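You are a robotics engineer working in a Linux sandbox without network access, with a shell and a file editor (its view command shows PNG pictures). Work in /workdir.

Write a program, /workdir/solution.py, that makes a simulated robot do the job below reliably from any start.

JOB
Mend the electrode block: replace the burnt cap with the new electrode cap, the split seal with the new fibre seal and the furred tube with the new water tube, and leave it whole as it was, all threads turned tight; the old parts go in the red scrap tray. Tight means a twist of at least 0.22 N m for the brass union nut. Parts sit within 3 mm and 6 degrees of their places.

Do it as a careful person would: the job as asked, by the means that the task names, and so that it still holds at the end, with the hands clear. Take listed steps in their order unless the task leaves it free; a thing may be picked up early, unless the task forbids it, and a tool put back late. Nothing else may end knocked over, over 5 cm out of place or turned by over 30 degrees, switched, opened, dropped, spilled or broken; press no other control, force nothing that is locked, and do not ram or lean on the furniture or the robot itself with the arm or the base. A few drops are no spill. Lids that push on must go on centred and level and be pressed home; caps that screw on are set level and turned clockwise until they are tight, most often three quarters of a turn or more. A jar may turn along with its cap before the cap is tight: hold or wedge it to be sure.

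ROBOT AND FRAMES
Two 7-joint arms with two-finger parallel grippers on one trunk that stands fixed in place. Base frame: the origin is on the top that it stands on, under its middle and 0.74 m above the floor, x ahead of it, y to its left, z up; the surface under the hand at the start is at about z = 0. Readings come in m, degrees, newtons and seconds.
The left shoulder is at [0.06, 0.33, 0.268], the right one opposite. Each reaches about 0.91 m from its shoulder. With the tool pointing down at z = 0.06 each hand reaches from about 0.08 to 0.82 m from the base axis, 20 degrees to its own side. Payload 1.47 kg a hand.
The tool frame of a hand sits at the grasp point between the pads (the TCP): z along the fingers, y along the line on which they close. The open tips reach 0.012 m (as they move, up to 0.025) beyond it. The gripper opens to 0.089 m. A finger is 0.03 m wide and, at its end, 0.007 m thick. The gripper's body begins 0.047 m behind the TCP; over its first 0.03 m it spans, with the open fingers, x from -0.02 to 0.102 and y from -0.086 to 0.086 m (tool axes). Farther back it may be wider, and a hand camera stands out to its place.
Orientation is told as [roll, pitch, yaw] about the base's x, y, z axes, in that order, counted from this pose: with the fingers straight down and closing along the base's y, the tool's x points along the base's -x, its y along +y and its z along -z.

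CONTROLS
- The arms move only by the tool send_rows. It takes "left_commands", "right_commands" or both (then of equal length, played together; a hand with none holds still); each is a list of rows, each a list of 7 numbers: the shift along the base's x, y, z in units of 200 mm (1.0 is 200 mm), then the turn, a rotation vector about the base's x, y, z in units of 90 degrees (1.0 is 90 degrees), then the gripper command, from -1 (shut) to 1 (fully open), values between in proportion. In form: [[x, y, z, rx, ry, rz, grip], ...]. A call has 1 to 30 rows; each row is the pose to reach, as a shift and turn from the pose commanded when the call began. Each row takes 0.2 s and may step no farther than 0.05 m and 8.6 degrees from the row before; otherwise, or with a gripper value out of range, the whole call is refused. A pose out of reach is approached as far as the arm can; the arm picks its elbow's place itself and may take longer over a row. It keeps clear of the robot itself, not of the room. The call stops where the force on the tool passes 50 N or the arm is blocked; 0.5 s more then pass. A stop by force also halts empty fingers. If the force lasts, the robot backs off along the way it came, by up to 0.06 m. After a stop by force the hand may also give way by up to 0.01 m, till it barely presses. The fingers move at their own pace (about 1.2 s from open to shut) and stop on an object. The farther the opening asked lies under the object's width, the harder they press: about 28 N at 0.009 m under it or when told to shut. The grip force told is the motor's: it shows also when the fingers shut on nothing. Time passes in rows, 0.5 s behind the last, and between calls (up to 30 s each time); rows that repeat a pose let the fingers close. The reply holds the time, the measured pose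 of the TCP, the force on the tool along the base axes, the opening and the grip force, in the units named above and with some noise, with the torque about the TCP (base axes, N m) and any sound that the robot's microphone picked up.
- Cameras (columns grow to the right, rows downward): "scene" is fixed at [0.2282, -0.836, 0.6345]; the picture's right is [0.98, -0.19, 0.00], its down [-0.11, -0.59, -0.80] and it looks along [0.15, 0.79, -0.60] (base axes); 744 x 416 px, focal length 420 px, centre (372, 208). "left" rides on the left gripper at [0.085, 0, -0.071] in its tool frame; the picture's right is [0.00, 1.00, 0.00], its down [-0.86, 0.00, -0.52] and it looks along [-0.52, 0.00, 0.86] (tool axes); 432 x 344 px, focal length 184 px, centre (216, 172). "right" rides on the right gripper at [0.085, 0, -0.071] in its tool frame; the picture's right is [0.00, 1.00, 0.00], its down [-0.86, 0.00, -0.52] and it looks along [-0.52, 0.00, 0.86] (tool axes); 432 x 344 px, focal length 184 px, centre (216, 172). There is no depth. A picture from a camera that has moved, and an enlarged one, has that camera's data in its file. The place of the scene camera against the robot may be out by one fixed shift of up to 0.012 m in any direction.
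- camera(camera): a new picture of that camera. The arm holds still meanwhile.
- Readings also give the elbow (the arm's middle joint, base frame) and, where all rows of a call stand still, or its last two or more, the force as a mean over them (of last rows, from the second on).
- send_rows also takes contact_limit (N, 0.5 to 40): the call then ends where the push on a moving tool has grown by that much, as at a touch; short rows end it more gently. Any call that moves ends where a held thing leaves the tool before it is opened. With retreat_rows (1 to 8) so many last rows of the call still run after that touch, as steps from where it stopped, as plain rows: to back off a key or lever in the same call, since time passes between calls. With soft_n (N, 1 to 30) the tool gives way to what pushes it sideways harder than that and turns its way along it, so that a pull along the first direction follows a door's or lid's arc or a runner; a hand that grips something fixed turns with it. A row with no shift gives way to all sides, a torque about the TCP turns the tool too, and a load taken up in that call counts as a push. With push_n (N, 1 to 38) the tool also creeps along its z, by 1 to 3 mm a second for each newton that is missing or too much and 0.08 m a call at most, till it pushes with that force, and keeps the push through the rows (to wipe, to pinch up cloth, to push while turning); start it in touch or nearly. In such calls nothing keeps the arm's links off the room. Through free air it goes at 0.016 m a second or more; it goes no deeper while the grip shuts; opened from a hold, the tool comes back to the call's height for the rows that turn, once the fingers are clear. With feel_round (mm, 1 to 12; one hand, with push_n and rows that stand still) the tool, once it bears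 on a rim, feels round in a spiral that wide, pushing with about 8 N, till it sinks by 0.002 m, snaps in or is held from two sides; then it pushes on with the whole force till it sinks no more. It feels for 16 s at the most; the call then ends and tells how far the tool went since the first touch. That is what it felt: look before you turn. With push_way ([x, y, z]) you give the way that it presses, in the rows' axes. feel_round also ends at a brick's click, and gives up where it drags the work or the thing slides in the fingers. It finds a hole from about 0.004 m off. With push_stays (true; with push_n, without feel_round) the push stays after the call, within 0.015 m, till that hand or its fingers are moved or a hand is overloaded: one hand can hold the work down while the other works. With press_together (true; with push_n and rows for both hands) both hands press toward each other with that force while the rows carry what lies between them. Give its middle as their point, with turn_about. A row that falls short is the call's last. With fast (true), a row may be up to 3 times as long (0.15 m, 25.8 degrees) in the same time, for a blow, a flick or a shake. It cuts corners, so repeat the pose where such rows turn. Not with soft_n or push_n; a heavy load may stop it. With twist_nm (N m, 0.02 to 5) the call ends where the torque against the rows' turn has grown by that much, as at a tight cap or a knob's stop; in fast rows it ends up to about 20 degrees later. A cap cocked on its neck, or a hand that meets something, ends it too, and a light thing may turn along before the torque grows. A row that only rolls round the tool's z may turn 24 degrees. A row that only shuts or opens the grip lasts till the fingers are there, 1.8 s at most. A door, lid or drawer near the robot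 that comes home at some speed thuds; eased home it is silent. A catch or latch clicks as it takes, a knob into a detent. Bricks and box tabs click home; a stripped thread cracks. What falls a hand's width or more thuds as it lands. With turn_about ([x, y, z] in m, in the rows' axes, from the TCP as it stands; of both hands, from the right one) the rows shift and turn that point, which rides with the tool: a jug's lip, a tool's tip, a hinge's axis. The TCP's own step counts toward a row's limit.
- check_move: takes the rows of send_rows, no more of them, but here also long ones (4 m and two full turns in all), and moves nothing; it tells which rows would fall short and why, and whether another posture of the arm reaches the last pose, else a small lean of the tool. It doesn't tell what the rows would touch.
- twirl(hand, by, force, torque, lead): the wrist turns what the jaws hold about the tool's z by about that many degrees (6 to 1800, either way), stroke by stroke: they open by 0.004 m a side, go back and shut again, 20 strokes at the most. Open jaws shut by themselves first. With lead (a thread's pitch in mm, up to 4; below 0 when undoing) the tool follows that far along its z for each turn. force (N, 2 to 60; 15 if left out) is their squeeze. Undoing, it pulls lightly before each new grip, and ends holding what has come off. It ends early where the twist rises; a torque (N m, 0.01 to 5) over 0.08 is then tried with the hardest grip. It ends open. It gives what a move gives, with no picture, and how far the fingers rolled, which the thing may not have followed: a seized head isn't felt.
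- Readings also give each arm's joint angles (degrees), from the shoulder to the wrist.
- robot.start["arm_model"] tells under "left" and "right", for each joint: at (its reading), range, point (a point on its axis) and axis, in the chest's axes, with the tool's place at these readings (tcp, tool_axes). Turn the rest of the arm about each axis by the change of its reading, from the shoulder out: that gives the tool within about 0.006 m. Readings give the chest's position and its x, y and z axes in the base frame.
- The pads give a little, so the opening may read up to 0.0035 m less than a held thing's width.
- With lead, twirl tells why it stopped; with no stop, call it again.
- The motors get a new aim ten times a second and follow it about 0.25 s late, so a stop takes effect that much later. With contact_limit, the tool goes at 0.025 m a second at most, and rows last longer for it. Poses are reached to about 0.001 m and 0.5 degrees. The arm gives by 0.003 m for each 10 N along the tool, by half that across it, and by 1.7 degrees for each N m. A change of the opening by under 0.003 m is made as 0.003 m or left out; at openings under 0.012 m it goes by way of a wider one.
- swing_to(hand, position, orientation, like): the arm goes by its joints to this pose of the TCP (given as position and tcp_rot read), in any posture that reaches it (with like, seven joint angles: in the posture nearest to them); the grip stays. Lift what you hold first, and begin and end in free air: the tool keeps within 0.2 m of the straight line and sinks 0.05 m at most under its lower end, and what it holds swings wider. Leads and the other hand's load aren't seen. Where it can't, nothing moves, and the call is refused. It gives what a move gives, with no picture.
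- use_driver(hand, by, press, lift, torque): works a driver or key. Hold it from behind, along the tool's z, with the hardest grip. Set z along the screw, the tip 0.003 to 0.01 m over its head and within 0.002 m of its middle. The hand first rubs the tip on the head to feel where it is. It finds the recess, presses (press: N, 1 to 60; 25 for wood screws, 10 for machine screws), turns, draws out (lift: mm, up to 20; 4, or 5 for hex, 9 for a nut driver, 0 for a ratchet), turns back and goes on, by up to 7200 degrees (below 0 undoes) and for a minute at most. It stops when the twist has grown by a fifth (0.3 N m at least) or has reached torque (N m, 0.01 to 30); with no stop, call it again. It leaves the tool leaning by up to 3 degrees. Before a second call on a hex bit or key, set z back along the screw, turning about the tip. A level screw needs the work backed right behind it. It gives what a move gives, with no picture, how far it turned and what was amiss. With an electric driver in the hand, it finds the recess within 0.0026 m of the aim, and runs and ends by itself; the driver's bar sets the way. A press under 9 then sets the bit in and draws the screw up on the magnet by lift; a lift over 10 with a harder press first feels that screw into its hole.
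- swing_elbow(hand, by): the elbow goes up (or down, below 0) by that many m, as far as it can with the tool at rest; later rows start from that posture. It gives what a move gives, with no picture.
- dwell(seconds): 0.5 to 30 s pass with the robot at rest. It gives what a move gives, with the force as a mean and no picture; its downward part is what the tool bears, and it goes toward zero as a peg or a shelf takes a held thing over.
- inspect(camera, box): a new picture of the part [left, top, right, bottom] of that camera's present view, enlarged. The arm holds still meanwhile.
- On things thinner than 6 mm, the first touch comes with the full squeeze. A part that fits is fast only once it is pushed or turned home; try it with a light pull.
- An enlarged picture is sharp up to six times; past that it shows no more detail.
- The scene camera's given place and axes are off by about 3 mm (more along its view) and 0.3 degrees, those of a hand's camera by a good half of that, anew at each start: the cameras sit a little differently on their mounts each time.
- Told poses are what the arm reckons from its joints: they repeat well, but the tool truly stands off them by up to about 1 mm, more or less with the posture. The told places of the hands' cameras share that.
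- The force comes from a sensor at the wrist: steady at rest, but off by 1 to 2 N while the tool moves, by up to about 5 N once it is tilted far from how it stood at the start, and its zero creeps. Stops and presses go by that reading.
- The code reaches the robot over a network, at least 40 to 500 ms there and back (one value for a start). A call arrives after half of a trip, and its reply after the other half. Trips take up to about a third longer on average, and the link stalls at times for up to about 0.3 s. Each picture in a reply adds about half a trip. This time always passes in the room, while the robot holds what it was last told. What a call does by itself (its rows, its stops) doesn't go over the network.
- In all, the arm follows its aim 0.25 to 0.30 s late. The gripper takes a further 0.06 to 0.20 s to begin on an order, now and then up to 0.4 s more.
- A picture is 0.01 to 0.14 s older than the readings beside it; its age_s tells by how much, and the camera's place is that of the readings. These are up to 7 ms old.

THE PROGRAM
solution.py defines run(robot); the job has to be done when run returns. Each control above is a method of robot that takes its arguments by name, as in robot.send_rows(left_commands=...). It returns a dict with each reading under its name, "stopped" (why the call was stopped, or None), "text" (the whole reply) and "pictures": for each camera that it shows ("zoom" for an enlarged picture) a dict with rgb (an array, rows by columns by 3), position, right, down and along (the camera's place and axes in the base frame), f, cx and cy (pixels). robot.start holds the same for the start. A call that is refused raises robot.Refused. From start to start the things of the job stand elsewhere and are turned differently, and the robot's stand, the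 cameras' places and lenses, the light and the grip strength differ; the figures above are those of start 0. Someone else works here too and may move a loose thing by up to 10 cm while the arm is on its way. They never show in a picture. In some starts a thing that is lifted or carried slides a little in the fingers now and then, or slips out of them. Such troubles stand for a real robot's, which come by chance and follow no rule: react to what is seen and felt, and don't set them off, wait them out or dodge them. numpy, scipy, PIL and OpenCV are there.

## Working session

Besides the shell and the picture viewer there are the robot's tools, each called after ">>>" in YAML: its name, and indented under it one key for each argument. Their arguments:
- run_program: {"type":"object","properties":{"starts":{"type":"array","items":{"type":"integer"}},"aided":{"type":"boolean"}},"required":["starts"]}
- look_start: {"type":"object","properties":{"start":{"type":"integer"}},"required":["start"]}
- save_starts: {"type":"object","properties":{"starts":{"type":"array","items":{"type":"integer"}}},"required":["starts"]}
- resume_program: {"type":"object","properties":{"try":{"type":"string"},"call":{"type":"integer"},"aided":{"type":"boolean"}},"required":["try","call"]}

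Start 0 reads:
clock: 0.0
left_position: [0.3838, 0.0806, 0.3219]
left_tcp_rot: [0.0, -0.2, -0.1]
left_wrist_force: [0.0, 0.0, 0.0]
left_wrist_torque: [0.0, 0.0, 0.0]
left_gripper_width: 0.0888
left_grip_force: 0.1
left_joint angles: [42.1, -13.9, -3.9, 116.0, -1.1, 77.7, -141.5]
left_elbow: [0.0478, 0.3459, 0.5649]
right_position: [0.4224, -0.2611, 0.3754]
right_tcp_rot: [0.1, 0.0, 0.0]
right_wrist_force: [0.0, 0.0, 0.0]
right_wrist_torque: [0.0, 0.0, 0.0]
right_gripper_width: 0.0888
right_grip_force: 0.1
right_joint angles: [88.8, -42.8, -49.9, 110.8, -31.6, 98.5, -137.5]
right_elbow: [0.0959, -0.5049, 0.506]
chest position: [-0.0001, -0.0, 0.2679]
chest axes: [[1.0, -0.0002, 0.0], [0.0002, 1.0, 0.0], [0.0, 0.0, 1.0]]
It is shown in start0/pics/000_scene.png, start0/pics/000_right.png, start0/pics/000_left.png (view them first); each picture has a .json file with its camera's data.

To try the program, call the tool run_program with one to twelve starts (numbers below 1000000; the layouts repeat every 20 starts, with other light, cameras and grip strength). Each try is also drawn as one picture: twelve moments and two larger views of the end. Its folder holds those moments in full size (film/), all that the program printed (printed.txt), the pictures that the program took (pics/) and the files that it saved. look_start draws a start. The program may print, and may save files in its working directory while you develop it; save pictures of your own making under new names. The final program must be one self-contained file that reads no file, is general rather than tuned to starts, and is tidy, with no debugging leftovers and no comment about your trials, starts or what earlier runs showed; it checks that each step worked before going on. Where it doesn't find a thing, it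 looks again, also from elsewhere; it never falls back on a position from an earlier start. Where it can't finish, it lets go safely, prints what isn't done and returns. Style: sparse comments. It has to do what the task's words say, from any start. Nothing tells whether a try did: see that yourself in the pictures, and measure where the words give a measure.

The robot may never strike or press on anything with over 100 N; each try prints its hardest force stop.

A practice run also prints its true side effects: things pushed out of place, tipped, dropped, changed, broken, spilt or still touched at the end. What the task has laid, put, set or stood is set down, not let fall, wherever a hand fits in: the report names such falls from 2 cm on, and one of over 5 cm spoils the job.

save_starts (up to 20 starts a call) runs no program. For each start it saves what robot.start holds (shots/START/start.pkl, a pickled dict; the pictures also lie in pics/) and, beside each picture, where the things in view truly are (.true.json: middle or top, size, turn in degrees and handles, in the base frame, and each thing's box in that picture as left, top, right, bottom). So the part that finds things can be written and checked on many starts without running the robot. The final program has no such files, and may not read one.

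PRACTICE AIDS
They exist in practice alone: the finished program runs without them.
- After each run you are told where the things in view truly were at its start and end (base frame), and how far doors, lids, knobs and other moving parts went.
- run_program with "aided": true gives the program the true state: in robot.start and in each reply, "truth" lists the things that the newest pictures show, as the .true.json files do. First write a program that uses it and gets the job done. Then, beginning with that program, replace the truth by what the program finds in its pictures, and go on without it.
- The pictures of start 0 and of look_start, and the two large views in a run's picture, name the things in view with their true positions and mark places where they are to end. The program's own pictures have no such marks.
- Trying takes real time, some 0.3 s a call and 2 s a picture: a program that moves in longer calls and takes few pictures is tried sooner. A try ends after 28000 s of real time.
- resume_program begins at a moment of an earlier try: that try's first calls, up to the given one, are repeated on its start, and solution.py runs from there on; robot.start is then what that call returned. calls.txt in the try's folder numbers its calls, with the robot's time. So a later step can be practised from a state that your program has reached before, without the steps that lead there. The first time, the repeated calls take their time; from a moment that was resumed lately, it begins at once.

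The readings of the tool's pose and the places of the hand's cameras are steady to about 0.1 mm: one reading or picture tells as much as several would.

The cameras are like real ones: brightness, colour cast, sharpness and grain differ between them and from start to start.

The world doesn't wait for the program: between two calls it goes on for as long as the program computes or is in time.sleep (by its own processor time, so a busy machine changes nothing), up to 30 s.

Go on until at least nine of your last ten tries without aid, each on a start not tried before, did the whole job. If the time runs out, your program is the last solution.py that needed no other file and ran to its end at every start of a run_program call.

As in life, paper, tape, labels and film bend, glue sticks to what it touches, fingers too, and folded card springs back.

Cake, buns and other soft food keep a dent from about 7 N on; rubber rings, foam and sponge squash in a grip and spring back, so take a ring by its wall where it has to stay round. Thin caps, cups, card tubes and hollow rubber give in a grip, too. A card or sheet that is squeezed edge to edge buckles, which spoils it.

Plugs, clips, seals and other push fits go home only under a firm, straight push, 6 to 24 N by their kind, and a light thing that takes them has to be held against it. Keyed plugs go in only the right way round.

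```bash
cd /workdir; ls -laR . | head -50; cat start0/pics/*.json; nproc; free -g; python3 -c "import cv2, scipy, numpy, sys; print(cv2.__version__, scipy.__version__, numpy.__version__, sys.version)"; pip list 2>/dev/null
```

```text
.:
total 16
drwxr-xr-x  4 agent agent 4096 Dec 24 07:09 .
drwxr-xr-x 22 root  root  4096 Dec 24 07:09 ..
drwxr-xr-x  2 agent agent 4096 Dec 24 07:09 pics
drwxr-xr-x  3 agent agent 4096 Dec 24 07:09 start0

./pics:
total 8
drwxr-xr-x 2 agent agent 4096 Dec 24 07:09 .
drwxr-xr-x 4 agent agent 4096 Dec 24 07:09 ..

./start0:
total 12
drwxr-xr-x 3 agent agent 4096 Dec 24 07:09 .
drwxr-xr-x 4 agent agent 4096 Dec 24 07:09 ..
drwxr-xr-x 2 agent agent 4096 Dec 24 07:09 pics

./start0/pics:
total 916
drwxr-xr-x 2 agent agent   4096 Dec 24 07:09 .
drwxr-xr-x 3 agent agent   4096 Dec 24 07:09 ..
-rw-r--r-- 1 agent agent    197 Jan  1  1970 000_left.json
-rw-r--r-- 1 agent agent 251886 Jan  1  1970 000_left.png
-rw-r--r-- 1 agent agent    197 Jan  1  1970 000_right.json
-rw-r--r-- 1 agent agent 215310 Jan  1  1970 000_right.png
-rw-r--r-- 1 agent agent    197 Jan  1  1970 000_scene.json
-rw-r--r-- 1 agent agent 446055 Jan  1  1970 000_scene.png
{"position": [0.2988, 0.0813, 0.3918], "right": [0.0009, 1.0, -0.0001], "down": [0.8545, -0.0007, 0.5194], "along": [0.5194, -0.0006, -0.8545], "f": 183.7, "cx": 216.0, "cy": 172.0, "age_s": 0.038}{"position": [0.3369, -0.2613, 0.4459], "right": [-0.0006, 1.0, 0.0018], "down": [0.8562, -0.0004, 0.5165], "along": [0.5165, 0.0019, -0.8562], "f": 183.7, "cx": 216.0, "cy": 172.0, "age_s": 0.021}{"position": [0.2282, -0.836, 0.6345], "right": [0.9826, -0.1857, 0.0], "down": [-0.111, -0.5875, -0.8016], "along": [0.1489, 0.7876, -0.5979], "f": 419.6, "cx": 372.0, "cy": 208.0, "age_s": 0.061}2
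               total        used        free      shared  buff/cache   available
Mem:               3           0           3           0           0           3
Swap:              0           0           0
4.12.0 1.16.1 2.3.5 3.13.15 (main, Aug  5 2026, 12:25:43) [GCC 15.3.0]
```

View /workdir/start0/pics/000_scene.png

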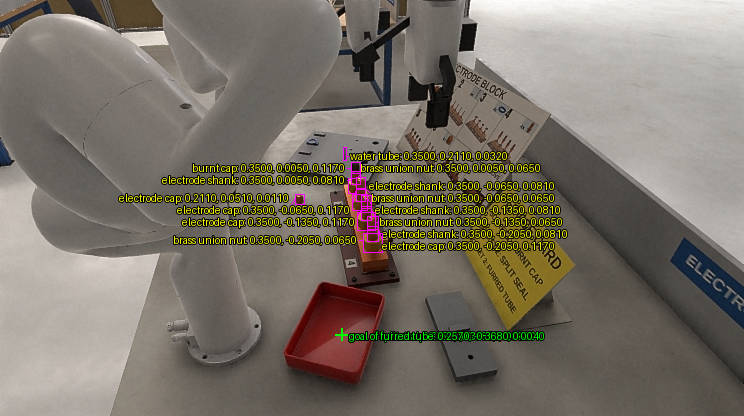

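View /workdir/start0/pics/000_right.png

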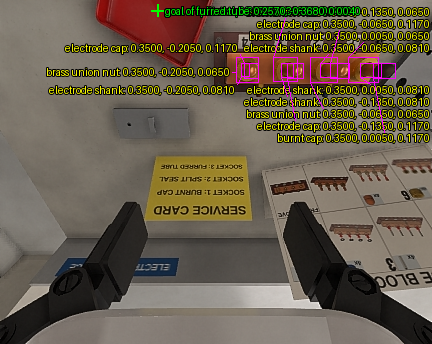

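View /workdir/start0/pics/000_left.png

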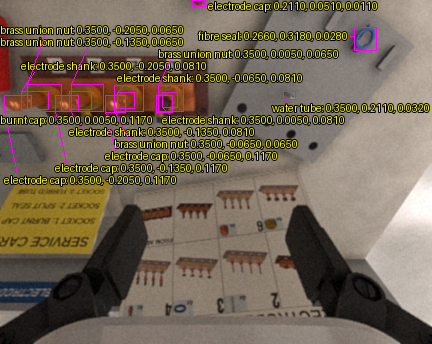

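>>> save_starts:
  starts: [0,1,2,3,4,5,6,7,8,9,10,11,12,13,14,15,16,17,18,19]

```text
shots/0: start.pkl, pics/000_scene.true.json, pics/000_right.true.json, pics/000_left.true.json
shots/1: start.pkl, pics/000_scene.true.json, pics/000_right.true.json, pics/000_left.true.json
shots/2: start.pkl, pics/000_scene.true.json, pics/000_right.true.json, pics/000_left.true.json
shots/3: start.pkl, pics/000_scene.true.json, pics/000_right.true.json, pics/000_left.true.json
shots/4: start.pkl, pics/000_scene.true.json, pics/000_right.true.json, pics/000_left.true.json
shots/5: start.pkl, pics/000_scene.true.json, pics/000_right.true.json, pics/000_left.true.json
shots/6: start.pkl, pics/000_scene.true.json, pics/000_right.true.json, pics/000_left.true.json
shots/7: start.pkl, pics/000_scene.true.json, pics/000_right.true.json, pics/000_left.true.json
shots/8: start.pkl, pics/000_scene.true.json, pics/000_right.true.json, pics/000_left.true.json
shots/9: start.pkl, pics/000_scene.true.json, pics/000_right.true.json, pics/000_left.true.json
shots/10: start.pkl, pics/000_scene.true.json, pics/000_right.true.json, pics/000_left.true.json
shots/11: start.pkl, pics/000_scene.true.json, pics/000_right.true.json, pics/000_left.true.json
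shots/12: start.pkl, pics/000_scene.true.json, pics/000_right.true.json, pics/000_left.true.json
shots/13: start.pkl, pics/000_scene.true.json, pics/000_right.true.json, pics/000_left.true.json
shots/14: start.pkl, pics/000_scene.true.json, pics/000_right.true.json, pics/000_left.true.json
shots/15: start.pkl, pics/000_scene.true.json, pics/000_right.true.json, pics/000_left.true.json
shots/16: start.pkl, pics/000_scene.true.json, pics/000_right.true.json, pics/000_left.true.json
shots/17: start.pkl, pics/000_scene.true.json, pics/000_right.true.json, pics/000_left.true.json
shots/18: start.pkl, pics/000_scene.true.json, pics/000_right.true.json, pics/000_left.true.json
shots/19: start.pkl, pics/000_scene.true.json, pics/000_right.true.json, pics/000_left.true.json
```

```bash
cd /workdir; ls shots/0/pics; cat shots/0/pics/000_scene.true.json; echo; cat shots/0/pics/000_left.true.json; python3 -c "
import pickle
d=pickle.load(open('shots/0/start.pkl','rb'))
for k,v in d.items():
    if k=='pictures':
        for c,p in v.items(): print(c,{a:(b if a!='rgb' else b.shape) for a,b in p.items()})
    else: print(k,':',v)
"
```

```text
000_left.json
000_left.png
000_left.true.json
000_right.json
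000_right.png
000_right.true.json
000_scene.json
000_scene.png
000_scene.true.json
{"time_s": 0.0, "things": [{"name": "electrode shank", "centre": [0.35, 0.005, 0.081], "size": [0.028, 0.028, 0.067], "yaw": -90.0, "tilt": 0, "foot_top_z": [0.048, 0.115], "box": [351, 171, 360, 184]}, {"name": "fibre seal", "centre": [0.266, 0.318, 0.028], "size": [0.03, 0.03, 0.004], "yaw": -116.0, "tilt": 0, "foot_top_z": [0.026, 0.03]}, {"name": "electrode shank", "centre": [0.35, -0.065, 0.081], "size": [0.028, 0.028, 0.067], "yaw": -90.0, "tilt": 0, "foot_top_z": [0.048, 0.115], "box": [356, 188, 365, 201]}, {"name": "water tube", "centre": [0.35, 0.211, 0.032], "size": [0.008, 0.008, 0.052], "yaw": -116.0, "tilt": 0, "foot_top_z": [0.006, 0.058], "box": [343, 147, 346, 160]}, {"name": "electrode shank", "centre": [0.35, -0.135, 0.081], "size": [0.028, 0.028, 0.067], "yaw": -90.0, "tilt": 0, "foot_top_z": [0.048, 0.115], "box": [361, 206, 371, 220]}, {"name": "electrode shank", "centre": [0.35, -0.205, 0.081], "size": [0.028, 0.028, 0.067], "yaw": -90.0, "tilt": 0, "foot_top_z": [0.048, 0.115], "box": [367, 226, 378, 241]}, {"name": "brass union nut", "centre": [0.35, 0.005, 0.065], "size": [0.038, 0.038, 0.022], "yaw": -90.0, "tilt": 0, "foot_top_z": [0.054, 0.076], "box": [348, 178, 356, 193]}, {"name": "electrode cap", "centre": [0.211, 0.051, 0.011], "size": [0.02, 0.02, 0.022], "yaw": -7.0, "tilt": 0, "foot_top_z": [0.0, 0.022], "box": [295, 194, 304, 204]}, {"name": "brass union nut", "centre": [0.35, -0.065, 0.065], "size": [0.038, 0.038, 0.022], "yaw": -90.0, "tilt": 0, "foot_top_z": [0.054, 0.076], "box": [352, 194, 367, 210]}, {"name": "electrode cap", "centre": [0.35, -0.065, 0.117], "size": [0.02, 0.02, 0.022], "yaw": -90.0, "tilt": 0, "foot_top_z": [0.106, 0.128], "box":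 [356, 177, 365, 189]}, {"name": "brass union nut", "centre": [0.35, -0.135, 0.065], "size": [0.038, 0.038, 0.022], "yaw": -90.0, "tilt": 0, "foot_top_z": [0.054, 0.076], "box": [357, 212, 375, 230]}, {"name": "electrode cap", "centre": [0.35, -0.135, 0.117], "size": [0.02, 0.02, 0.022], "yaw": -90.0, "tilt": 0, "foot_top_z": [0.106, 0.128], "box": [361, 195, 371, 208]}, {"name": "brass union nut", "centre": [0.35, -0.205, 0.065], "size": [0.038, 0.038, 0.022], "yaw": -90.0, "tilt": 0, "foot_top_z": [0.054, 0.076], "box": [363, 233, 382, 252]}, {"name": "electrode cap", "centre": [0.35, -0.205, 0.117], "size": [0.02, 0.02, 0.022], "yaw": -90.0, "tilt": 0, "foot_top_z": [0.106, 0.128], "box": [367, 216, 378, 229]}, {"name": "burnt cap", "centre": [0.35, 0.005, 0.117], "size": [0.02, 0.02, 0.022], "yaw": -90.0, "tilt": 0, "foot_top_z": [0.106, 0.128], "box": [351, 162, 360, 173]}, {"name": "scrap tray", "top": [0.257, -0.368, 0.004], "size": [0.162, 0.122], "yaw": -117.0}]}
{"time_s": 0.0, "things": [{"name": "electrode shank", "centre": [0.35, 0.005, 0.081], "size": [0.028, 0.028, 0.067], "yaw": -90.0, "tilt": 0, "foot_top_z": [0.048, 0.115], "box": [162, 92, 177, 107]}, {"name": "fibre seal", "centre": [0.266, 0.318, 0.028], "size": [0.03, 0.03, 0.004], "yaw": -116.0, "tilt": 0, "foot_top_z": [0.026, 0.03], "box": [354, 27, 376, 50]}, {"name": "electrode shank", "centre": [0.35, -0.065, 0.081], "size": [0.028, 0.028, 0.067], "yaw": -90.0, "tilt": 0, "foot_top_z": [0.048, 0.115], "box": [117, 92, 134, 108]}, {"name": "water tube", "centre": [0.35, 0.211, 0.032], "size": [0.008, 0.008, 0.052], "yaw": -116.0, "tilt": 0, "foot_top_z": [0.006, 0.058], "box": [283, 91, 295, 99]}, {"name": "electrode shank", "centre": [0.35, -0.135, 0.081], "size": [0.028, 0.028, 0.067], "yaw":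 -90.0, "tilt": 0, "foot_top_z": [0.048, 0.115], "box": [69, 91, 91, 109]}, {"name": "electrode shank", "centre": [0.35, -0.205, 0.081], "size": [0.028, 0.028, 0.067], "yaw": -90.0, "tilt": 0, "foot_top_z": [0.048, 0.115], "box": [21, 91, 48, 109]}, {"name": "brass union nut", "centre": [0.35, 0.005, 0.065], "size": [0.038, 0.038, 0.022], "yaw": -90.0, "tilt": 0, "foot_top_z": [0.054, 0.076], "box": [158, 85, 183, 111]}, {"name": "electrode cap", "centre": [0.211, 0.051, 0.011], "size": [0.02, 0.02, 0.022], "yaw": -7.0, "tilt": 0, "foot_top_z": [0.0, 0.022], "box": [192, 0, 204, 6]}, {"name": "brass union nut", "centre": [0.35, -0.065, 0.065], "size": [0.038, 0.038, 0.022], "yaw": -90.0, "tilt": 0, "foot_top_z": [0.054, 0.076], "box": [114, 85, 143, 111]}, {"name": "electrode cap", "centre": [0.35, -0.065, 0.117], "size": [0.02, 0.02, 0.022], "yaw": -90.0, "tilt": 0, "foot_top_z": [0.106, 0.128], "box": [105, 95, 125, 112]}, {"name": "brass union nut", "centre": [0.35, -0.135, 0.065], "size": [0.038, 0.038, 0.022], "yaw": -90.0, "tilt": 0, "foot_top_z": [0.054, 0.076], "box": [71, 84, 103, 111]}, {"name": "electrode cap", "centre": [0.35, -0.135, 0.117], "size": [0.02, 0.02, 0.022], "yaw": -90.0, "tilt": 0, "foot_top_z": [0.106, 0.128], "box": [55, 95, 78, 111]}, {"name": "brass union nut", "centre": [0.35, -0.205, 0.065], "size": [0.038, 0.038, 0.022], "yaw": -90.0, "tilt": 0, "foot_top_z": [0.054, 0.076], "box": [27, 84, 61, 111]}, {"name": "electrode cap", "centre": [0.35, -0.205, 0.117], "size": [0.02, 0.02, 0.022], "yaw": -90.0, "tilt": 0, "foot_top_z": [0.106, 0.128], "box": [4, 95, 31, 111]}, {"name": "burnt cap", "centre": [0.35, 0.005, 0.117], "size": [0.02, 0.02, 0.022], "yaw": -90.0, "tilt": 0, "foot_top_z": [0.106, 0.128], "box": [156, 95, 172, 112]}, {"name":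 "scrap tray", "top": [0.257, -0.368, 0.004], "size": [0.162, 0.122], "yaw": -117.0}]}stopped : None
text : clock: 0.0
left_position: [0.3838, 0.0806, 0.3219]
left_tcp_rot: [0.0, -0.2, -0.1]
left_wrist_force: [0.0, 0.0, 0.0]
left_wrist_torque: [0.0, 0.0, 0.0]
left_gripper_width: 0.0888
left_grip_force: 0.1
left_joint angles: [42.1, -13.9, -3.9, 116.0, -1.1, 77.7, -141.5]
left_elbow: [0.0478, 0.3459, 0.5649]
right_position: [0.4224, -0.2611, 0.3754]
right_tcp_rot: [0.1, 0.0, 0.0]
right_wrist_force: [0.0, 0.0, 0.0]
right_wrist_torque: [0.0, 0.0, 0.0]
right_gripper_width: 0.0888
right_grip_force: 0.1
right_joint angles: [88.8, -42.8, -49.9, 110.8, -31.6, 98.5, -137.5]
right_elbow: [0.0959, -0.5049, 0.506]
chest position: [-0.0001, -0.0, 0.2679]
chest axes: [[1.0, -0.0002, 0.0], [0.0002, 1.0, 0.0], [0.0, 0.0, 1.0]]
clock : 0.0
left_position : [0.3838, 0.0806, 0.3219]
left_tcp_rot : [0.0, -0.2, -0.1]
left_wrist_force : [0.0, 0.0, 0.0]
left_wrist_torque : [0.0, 0.0, 0.0]
left_gripper_width : 0.0888
left_grip_force : 0.1
left_joint angles : [42.1, -13.9, -3.9, 116.0, -1.1, 77.7, -141.5]
left_elbow : [0.0478, 0.3459, 0.5649]
right_position : [0.4224, -0.2611, 0.3754]
right_tcp_rot : [0.1, 0.0, 0.0]
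right_wrist_force : [0.0, 0.0, 0.0]
right_wrist_torque : [0.0, 0.0, 0.0]
right_gripper_width : 0.0888
right_grip_force : 0.1
right_joint angles : [88.8, -42.8, -49.9, 110.8, -31.6, 98.5, -137.5]
right_elbow : [0.0959, -0.5049, 0.506]
chest position : [-0.0001, -0.0, 0.2679]
chest axes : [[1.0, -0.0002, 0.0], [0.0002, 1.0, 0.0], [0.0, 0.0, 1.0]]
scene {'position': array([ 0.2282, -0.836 ,  0.6345]), 'right': array([ 0.9826, -0.1857,  0.    ]), 'down': array([-0.111 , -0.5875, -0.8016]), 'along': array([ 0.1489,  0.7876, -0.5979]), 'f': 419.6, 'cx': 372.0, 'cy': 208.0, 'age_s': 0.061, 'rgb': (416, 744, 3)}
right {'position': array([ 0.3369, -0.2613,  0.4459]), 'right': array([-6.0e-04,  1.0e+00,  1.8e-03]), 'down': array([ 8.562e-01, -4.000e-04,  5.165e-01]), 'along': array([ 0.5165,  0.0019, -0.8562]), 'f': 183.7, 'cx': 216.0, 'cy': 172.0, 'age_s': 0.021, 'rgb': (344, 432, 3)}
left {'position': array([0.2988, 0.0813, 0.3918]), 'right': array([ 9.e-04,  1.e+00, -1.e-04]), 'down': array([ 8.545e-01, -7.000e-04,  5.194e-01]), 'along': array([ 5.194e-01, -6.000e-04, -8.545e-01]), 'f': 183.7, 'cx': 216.0, 'cy': 172.0, 'age_s': 0.038, 'rgb': (344, 432, 3)}
arm_model : {'left': {'at': [42.09, -13.89, -3.91, 116.03, -1.05, 77.7, -141.53], 'range': [[-175.0, 175.0], [-116.0, 118.0], [-175.0, 175.0], [-3.0, 181.0], [-175.0, 175.0], [-95.0, 178.0], [-175.0, 175.0]], 'point': [[0.06, 0.33, 0.0], [0.06, 0.33, 0.0], [0.0078, 0.3772, 0.2845], [0.0479, 0.3457, 0.297], [0.3236, 0.1282, 0.3006], [0.3236, 0.1282, 0.3006], [0.3833, 0.0809, 0.2038]], 'axis': [[0.0, 0.0, -1.0], [0.6702, 0.7421, 0.0], [0.1782, -0.1609, -0.9707], [0.6196, 0.7848, -0.0164], [-0.7651, 0.6084, 0.2108], [0.6227, 0.7825, 0.0016], [-0.0028, 0.0002, 1.0]], 'slides': [False, False, False, False, False, False, False], 'tcp':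 [0.3837, 0.0808, 0.054], 'tool_axes': [[-1.0, 0.0008, -0.0028], [0.0008, 1.0, -0.0002], [0.0028, -0.0002, -1.0]]}, 'right': {'at': [88.83, -42.81, -49.87, 110.79, -31.6, 98.53, -137.48], 'range': [[-175.0, 175.0], [-116.0, 118.0], [-175.0, 175.0], [-3.0, 181.0], [-175.0, 175.0], [-95.0, 178.0], [-175.0, 175.0]], 'point': [[0.06, -0.33, 0.0], [0.06, -0.33, 0.0], [0.0559, -0.5291, 0.215], [0.0966, -0.5051, 0.238], [0.3664, -0.3127, 0.3543], [0.3664, -0.3127, 0.3543], [0.4223, -0.2612, 0.2573]], 'axis': [[0.0, 0.0, 1.0], [-0.9998, 0.0203, 0.0], [-0.0138, -0.6794, 0.7336], [-0.633, 0.5739, 0.5195], [0.7285, 0.6686, 0.1491], [-0.6763, 0.7366, 0.0016], [-0.0006, 0.0017, -1.0]], 'slides': [False, False, False, False, False, False, False], 'tcp': [0.4222, -0.2609, 0.1075], 'tool_axes': [[-1.0, -0.0006, 0.0006], [-0.0006, 1.0, 0.0017], [-0.0006, 0.0017, -1.0]]}}
```

View /workdir/shots/0/pics/000_scene.png

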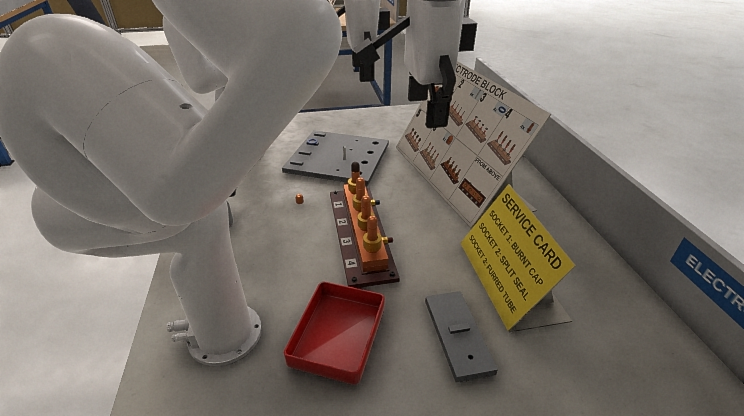

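```bash
cd /workdir; mkdir -p tmp; cat > tmp/mont.py <<'E'
import cv2, numpy as np
for g in range(4):
    ims=[cv2.imread(f'shots/{i}/pics/000_scene.png') for i in range(g*6,min(20,g*6+6))]
    ims=[cv2.resize(i,(744,416)) for i in ims]
    while len(ims)<6: ims.append(np.zeros_like(ims[0]))
    m=np.vstack([np.hstack(ims[k*2:k*2+2]) for k in range(3)])
    cv2.imwrite(f'tmp/m{g}.png',m)
E
python3 tmp/mont.py; python3 - <<'E'
import json,glob
for i in range(20):
    seen={}
    for f in glob.glob(f'/workdir/shots/{i}/pics/*.true.json'):
        for t in json.load(open(f))['things']:
            c=t.get('centre',t.get('top'))
            seen[(t['name'],tuple(c))]=t
    print('---',i)
    s=''
    for (n,c),t in sorted(seen.items()):
        if n in('electrode shank',): continue
        if n=='electrode cap' and c[2]>0.1: continue
        s+=f"{n} {list(c)} y{t['yaw']}; "
    print(s)
E
```

```text
--- 0
brass union nut [0.35, -0.205, 0.065] y-90.0; brass union nut [0.35, -0.135, 0.065] y-90.0; brass union nut [0.35, -0.065, 0.065] y-90.0; brass union nut [0.35, 0.005, 0.065] y-90.0; burnt cap [0.35, 0.005, 0.117] y-90.0; electrode cap [0.211, 0.051, 0.011] y-7.0; fibre seal [0.266, 0.318, 0.028] y-116.0; scrap tray [0.257, -0.368, 0.004] y-117.0; water tube [0.35, 0.211, 0.032] y-116.0; 
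--- 1
brass union nut [0.4, -0.055, 0.065] y-90.0; brass union nut [0.4, 0.015, 0.065] y-90.0; brass union nut [0.4, 0.085, 0.065] y-90.0; brass union nut [0.4, 0.155, 0.065] y-90.0; burnt cap [0.4, 0.155, 0.117] y-90.0; electrode cap [0.508, -0.042, 0.011] y115.0; fibre seal [0.225, 0.451, 0.028] y-104.0; scrap tray [0.367, -0.247, 0.004] y-109.0; water tube [0.328, 0.362, 0.032] y-104.0; 
--- 2
brass union nut [0.4, -0.105, 0.065] y-90.0; brass union nut [0.4, -0.035, 0.065] y-90.0; brass union nut [0.4, 0.035, 0.065] y-90.0; brass union nut [0.4, 0.105, 0.065] y-90.0; burnt cap [0.4, 0.105, 0.117] y-90.0; electrode cap [0.197, 0.367, 0.011] y102.0; fibre seal [0.3, 0.35, 0.028] y-86.0; scrap tray [0.307, -0.291, 0.004] y-110.0; water tube [0.426, 0.299, 0.032] y-86.0; 
--- 3
brass union nut [0.4, -0.105, 0.065] y-90.0; brass union nut [0.4, -0.035, 0.065] y-90.0; brass union nut [0.4, 0.035, 0.065] y-90.0; brass union nut [0.4, 0.105, 0.065] y-90.0; burnt cap [0.4, 0.105, 0.117] y-90.0; electrode cap [0.308, -0.044, 0.011] y98.0; fibre seal [0.244, 0.36, 0.028] y-66.0; scrap tray [0.28, -0.272, 0.004] y-104.0; water tube [0.38, 0.355, 0.032] y-66.0; 
--- 4
brass union nut [0.35, -0.155, 0.065] y-90.0; brass union nut [0.35, -0.085, 0.065] y-90.0; brass union nut [0.35, -0.015, 0.065] y-90.0; brass union nut [0.35, 0.055, 0.065] y-90.0; burnt cap [0.35, 0.055, 0.117] y-90.0; electrode cap [0.235, -0.054, 0.011] y-165.0; fibre seal [0.275, 0.318, 0.028] y-83.0; scrap tray [0.225, -0.273, 0.004] y-68.0; water tube [0.404, 0.273, 0.032] y-83.0; 
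--- 5
brass union nut [0.4, -0.105, 0.065] y-90.0; brass union nut [0.4, -0.035, 0.065] y-90.0; brass union nut [0.4, 0.035, 0.065] y-90.0; brass union nut [0.4, 0.105, 0.065] y-90.0; burnt cap [0.4, 0.105, 0.117] y-90.0; electrode cap [0.226, 0.052, 0.011] y-164.0; fibre seal [0.221, 0.365, 0.028] y-85.0; scrap tray [0.288, -0.273, 0.004] y-108.0; water tube [0.348, 0.316, 0.032] y-85.0; 
--- 6
brass union nut [0.35, -0.005, 0.065] y-90.0; brass union nut [0.35, 0.065, 0.065] y-90.0; brass union nut [0.35, 0.135, 0.065] y-90.0; brass union nut [0.35, 0.205, 0.065] y-90.0; burnt cap [0.35, 0.205, 0.117] y-90.0; electrode cap [0.101, 0.175, 0.011] y-65.0; fibre seal [0.26, 0.5, 0.028] y-95.0; scrap tray [0.243, -0.22, 0.004] y-77.0; water tube [0.377, 0.43, 0.032] y-95.0; 
--- 7
brass union nut [0.4, -0.205, 0.065] y-90.0; brass union nut [0.4, -0.135, 0.065] y-90.0; brass union nut [0.4, -0.065, 0.065] y-90.0; brass union nut [0.4, 0.005, 0.065] y-90.0; burnt cap [0.4, 0.005, 0.117] y-90.0; electrode cap [0.502, -0.174, 0.011] y-145.0; fibre seal [0.233, 0.302, 0.028] y-107.0; scrap tray [0.23, -0.37, 0.004] y-89.0; water tube [0.332, 0.209, 0.032] y-107.0; 
--- 8
brass union nut [0.4, -0.055, 0.065] y-90.0; brass union nut [0.4, 0.015, 0.065] y-90.0; brass union nut [0.4, 0.085, 0.065] y-90.0; brass union nut [0.4, 0.155, 0.065] y-90.0; burnt cap [0.4, 0.155, 0.117] y-90.0; electrode cap [0.17, 0.376, 0.011] y-38.0; fibre seal [0.329, 0.439, 0.028] y-86.0; scrap tray [0.233, -0.185, 0.004] y-94.0; water tube [0.455, 0.387, 0.032] y-86.0; 
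--- 9
brass union nut [0.4, -0.105, 0.065] y-90.0; brass union nut [0.4, -0.035, 0.065] y-90.0; brass union nut [0.4, 0.035, 0.065] y-90.0; brass union nut [0.4, 0.105, 0.065] y-90.0; burnt cap [0.4, 0.105, 0.117] y-90.0; electrode cap [0.547, -0.096, 0.011] y77.0; fibre seal [0.322, 0.337, 0.028] y-71.0; scrap tray [0.343, -0.324, 0.004] y-92.0; water tube [0.457, 0.319, 0.032] y-71.0; 
--- 10
brass union nut [0.4, -0.055, 0.065] y-90.0; brass union nut [0.4, 0.015, 0.065] y-90.0; brass union nut [0.4, 0.085, 0.065] y-90.0; brass union nut [0.4, 0.155, 0.065] y-90.0; burnt cap [0.4, 0.155, 0.117] y-90.0; electrode cap [0.261, 0.154, 0.011] y96.0; fibre seal [0.303, 0.455, 0.028] y-111.0; scrap tray [0.367, -0.228, 0.004] y-82.0; water tube [0.396, 0.356, 0.032] y-111.0; 
--- 11
brass union nut [0.35, -0.155, 0.065] y-90.0; brass union nut [0.35, -0.085, 0.065] y-90.0; brass union nut [0.35, -0.015, 0.065] y-90.0; brass union nut [0.35, 0.055, 0.065] y-90.0; burnt cap [0.35, 0.055, 0.117] y-90.0; electrode cap [0.116, -0.01, 0.011] y61.0; fibre seal [0.303, 0.298, 0.028] y-94.0; scrap tray [0.217, -0.249, 0.004] y-66.0; water tube [0.42, 0.229, 0.032] y-94.0; 
--- 12
brass union nut [0.35, -0.105, 0.065] y-90.0; brass union nut [0.35, -0.035, 0.065] y-90.0; brass union nut [0.35, 0.035, 0.065] y-90.0; brass union nut [0.35, 0.105, 0.065] y-90.0; burnt cap [0.35, 0.105, 0.117] y-90.0; electrode cap [0.117, 0.207, 0.011] y13.0; fibre seal [0.279, 0.351, 0.028] y-78.0; scrap tray [0.289, -0.349, 0.004] y-58.0; water tube [0.41, 0.316, 0.032] y-78.0; 
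--- 13
brass union nut [0.4, -0.205, 0.065] y-90.0; brass union nut [0.4, -0.135, 0.065] y-90.0; brass union nut [0.4, -0.065, 0.065] y-90.0; brass union nut [0.4, 0.005, 0.065] y-90.0; burnt cap [0.4, 0.005, 0.117] y-90.0; electrode cap [0.537, 0.002, 0.011] y177.0; fibre seal [0.279, 0.287, 0.028] y-90.0; scrap tray [0.299, -0.401, 0.004] y-119.0; water tube [0.401, 0.228, 0.032] y-90.0; 
--- 14
brass union nut [0.4, -0.055, 0.065] y-90.0; brass union nut [0.4, 0.015, 0.065] y-90.0; brass union nut [0.4, 0.085, 0.065] y-90.0; brass union nut [0.4, 0.155, 0.065] y-90.0; burnt cap [0.4, 0.155, 0.117] y-90.0; electrode cap [0.225, 0.098, 0.011] y-35.0; fibre seal [0.201, 0.335, 0.028] y-64.0; scrap tray [0.256, -0.24, 0.004] y-95.0; water tube [0.336, 0.336, 0.032] y-64.0; 
--- 15
brass union nut [0.4, -0.305, 0.065] y-90.0; brass union nut [0.4, -0.235, 0.065] y-90.0; brass union nut [0.4, -0.165, 0.065] y-90.0; brass union nut [0.4, -0.095, 0.065] y-90.0; burnt cap [0.4, -0.095, 0.117] y-90.0; electrode cap [0.229, -0.222, 0.011] y-137.0; fibre seal [0.179, 0.122, 0.028] y-79.0; scrap tray [0.36, -0.539, 0.004] y-113.0; water tube [0.311, 0.087, 0.032] y-79.0; 
--- 16
brass union nut [0.4, -0.305, 0.065] y-90.0; brass union nut [0.4, -0.235, 0.065] y-90.0; brass union nut [0.4, -0.165, 0.065] y-90.0; brass union nut [0.4, -0.095, 0.065] y-90.0; burnt cap [0.4, -0.095, 0.117] y-90.0; electrode cap [0.49, -0.064, 0.011] y92.0; fibre seal [0.218, 0.211, 0.028] y-110.0; scrap tray [0.226, -0.43, 0.004] y-124.0; water tube [0.313, 0.113, 0.032] y-110.0; 
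--- 17
brass union nut [0.4, -0.005, 0.065] y-90.0; brass union nut [0.4, 0.065, 0.065] y-90.0; brass union nut [0.4, 0.135, 0.065] y-90.0; brass union nut [0.4, 0.205, 0.065] y-90.0; burnt cap [0.4, 0.205, 0.117] y-90.0; electrode cap [0.568, 0.096, 0.011] y-82.0; fibre seal [0.306, 0.448, 0.028] y-78.0; scrap tray [0.226, -0.218, 0.004] y-58.0; water tube [0.438, 0.414, 0.032] y-78.0; 
--- 18
brass union nut [0.4, -0.155, 0.065] y-90.0; brass union nut [0.4, -0.085, 0.065] y-90.0; brass union nut [0.4, -0.015, 0.065] y-90.0; brass union nut [0.4, 0.055, 0.065] y-90.0; burnt cap [0.4, 0.055, 0.117] y-90.0; electrode cap [0.29, 0.096, 0.011] y98.0; fibre seal [0.318, 0.276, 0.028] y-74.0; scrap tray [0.221, -0.124, 0.004] y-105.0; water tube [0.452, 0.253, 0.032] y-74.0; 
--- 19
brass union nut [0.4, -0.155, 0.065] y-90.0; brass union nut [0.4, -0.085, 0.065] y-90.0; brass union nut [0.4, -0.015, 0.065] y-90.0; brass union nut [0.4, 0.055, 0.065] y-90.0; burnt cap [0.4, 0.055, 0.117] y-90.0; electrode cap [0.103, 0.187, 0.011] y-3.0; fibre seal [0.339, 0.311, 0.028] y-99.0; scrap tray [0.304, -0.395, 0.004] y-77.0; water tube [0.45, 0.233, 0.032] y-99.0; 
```

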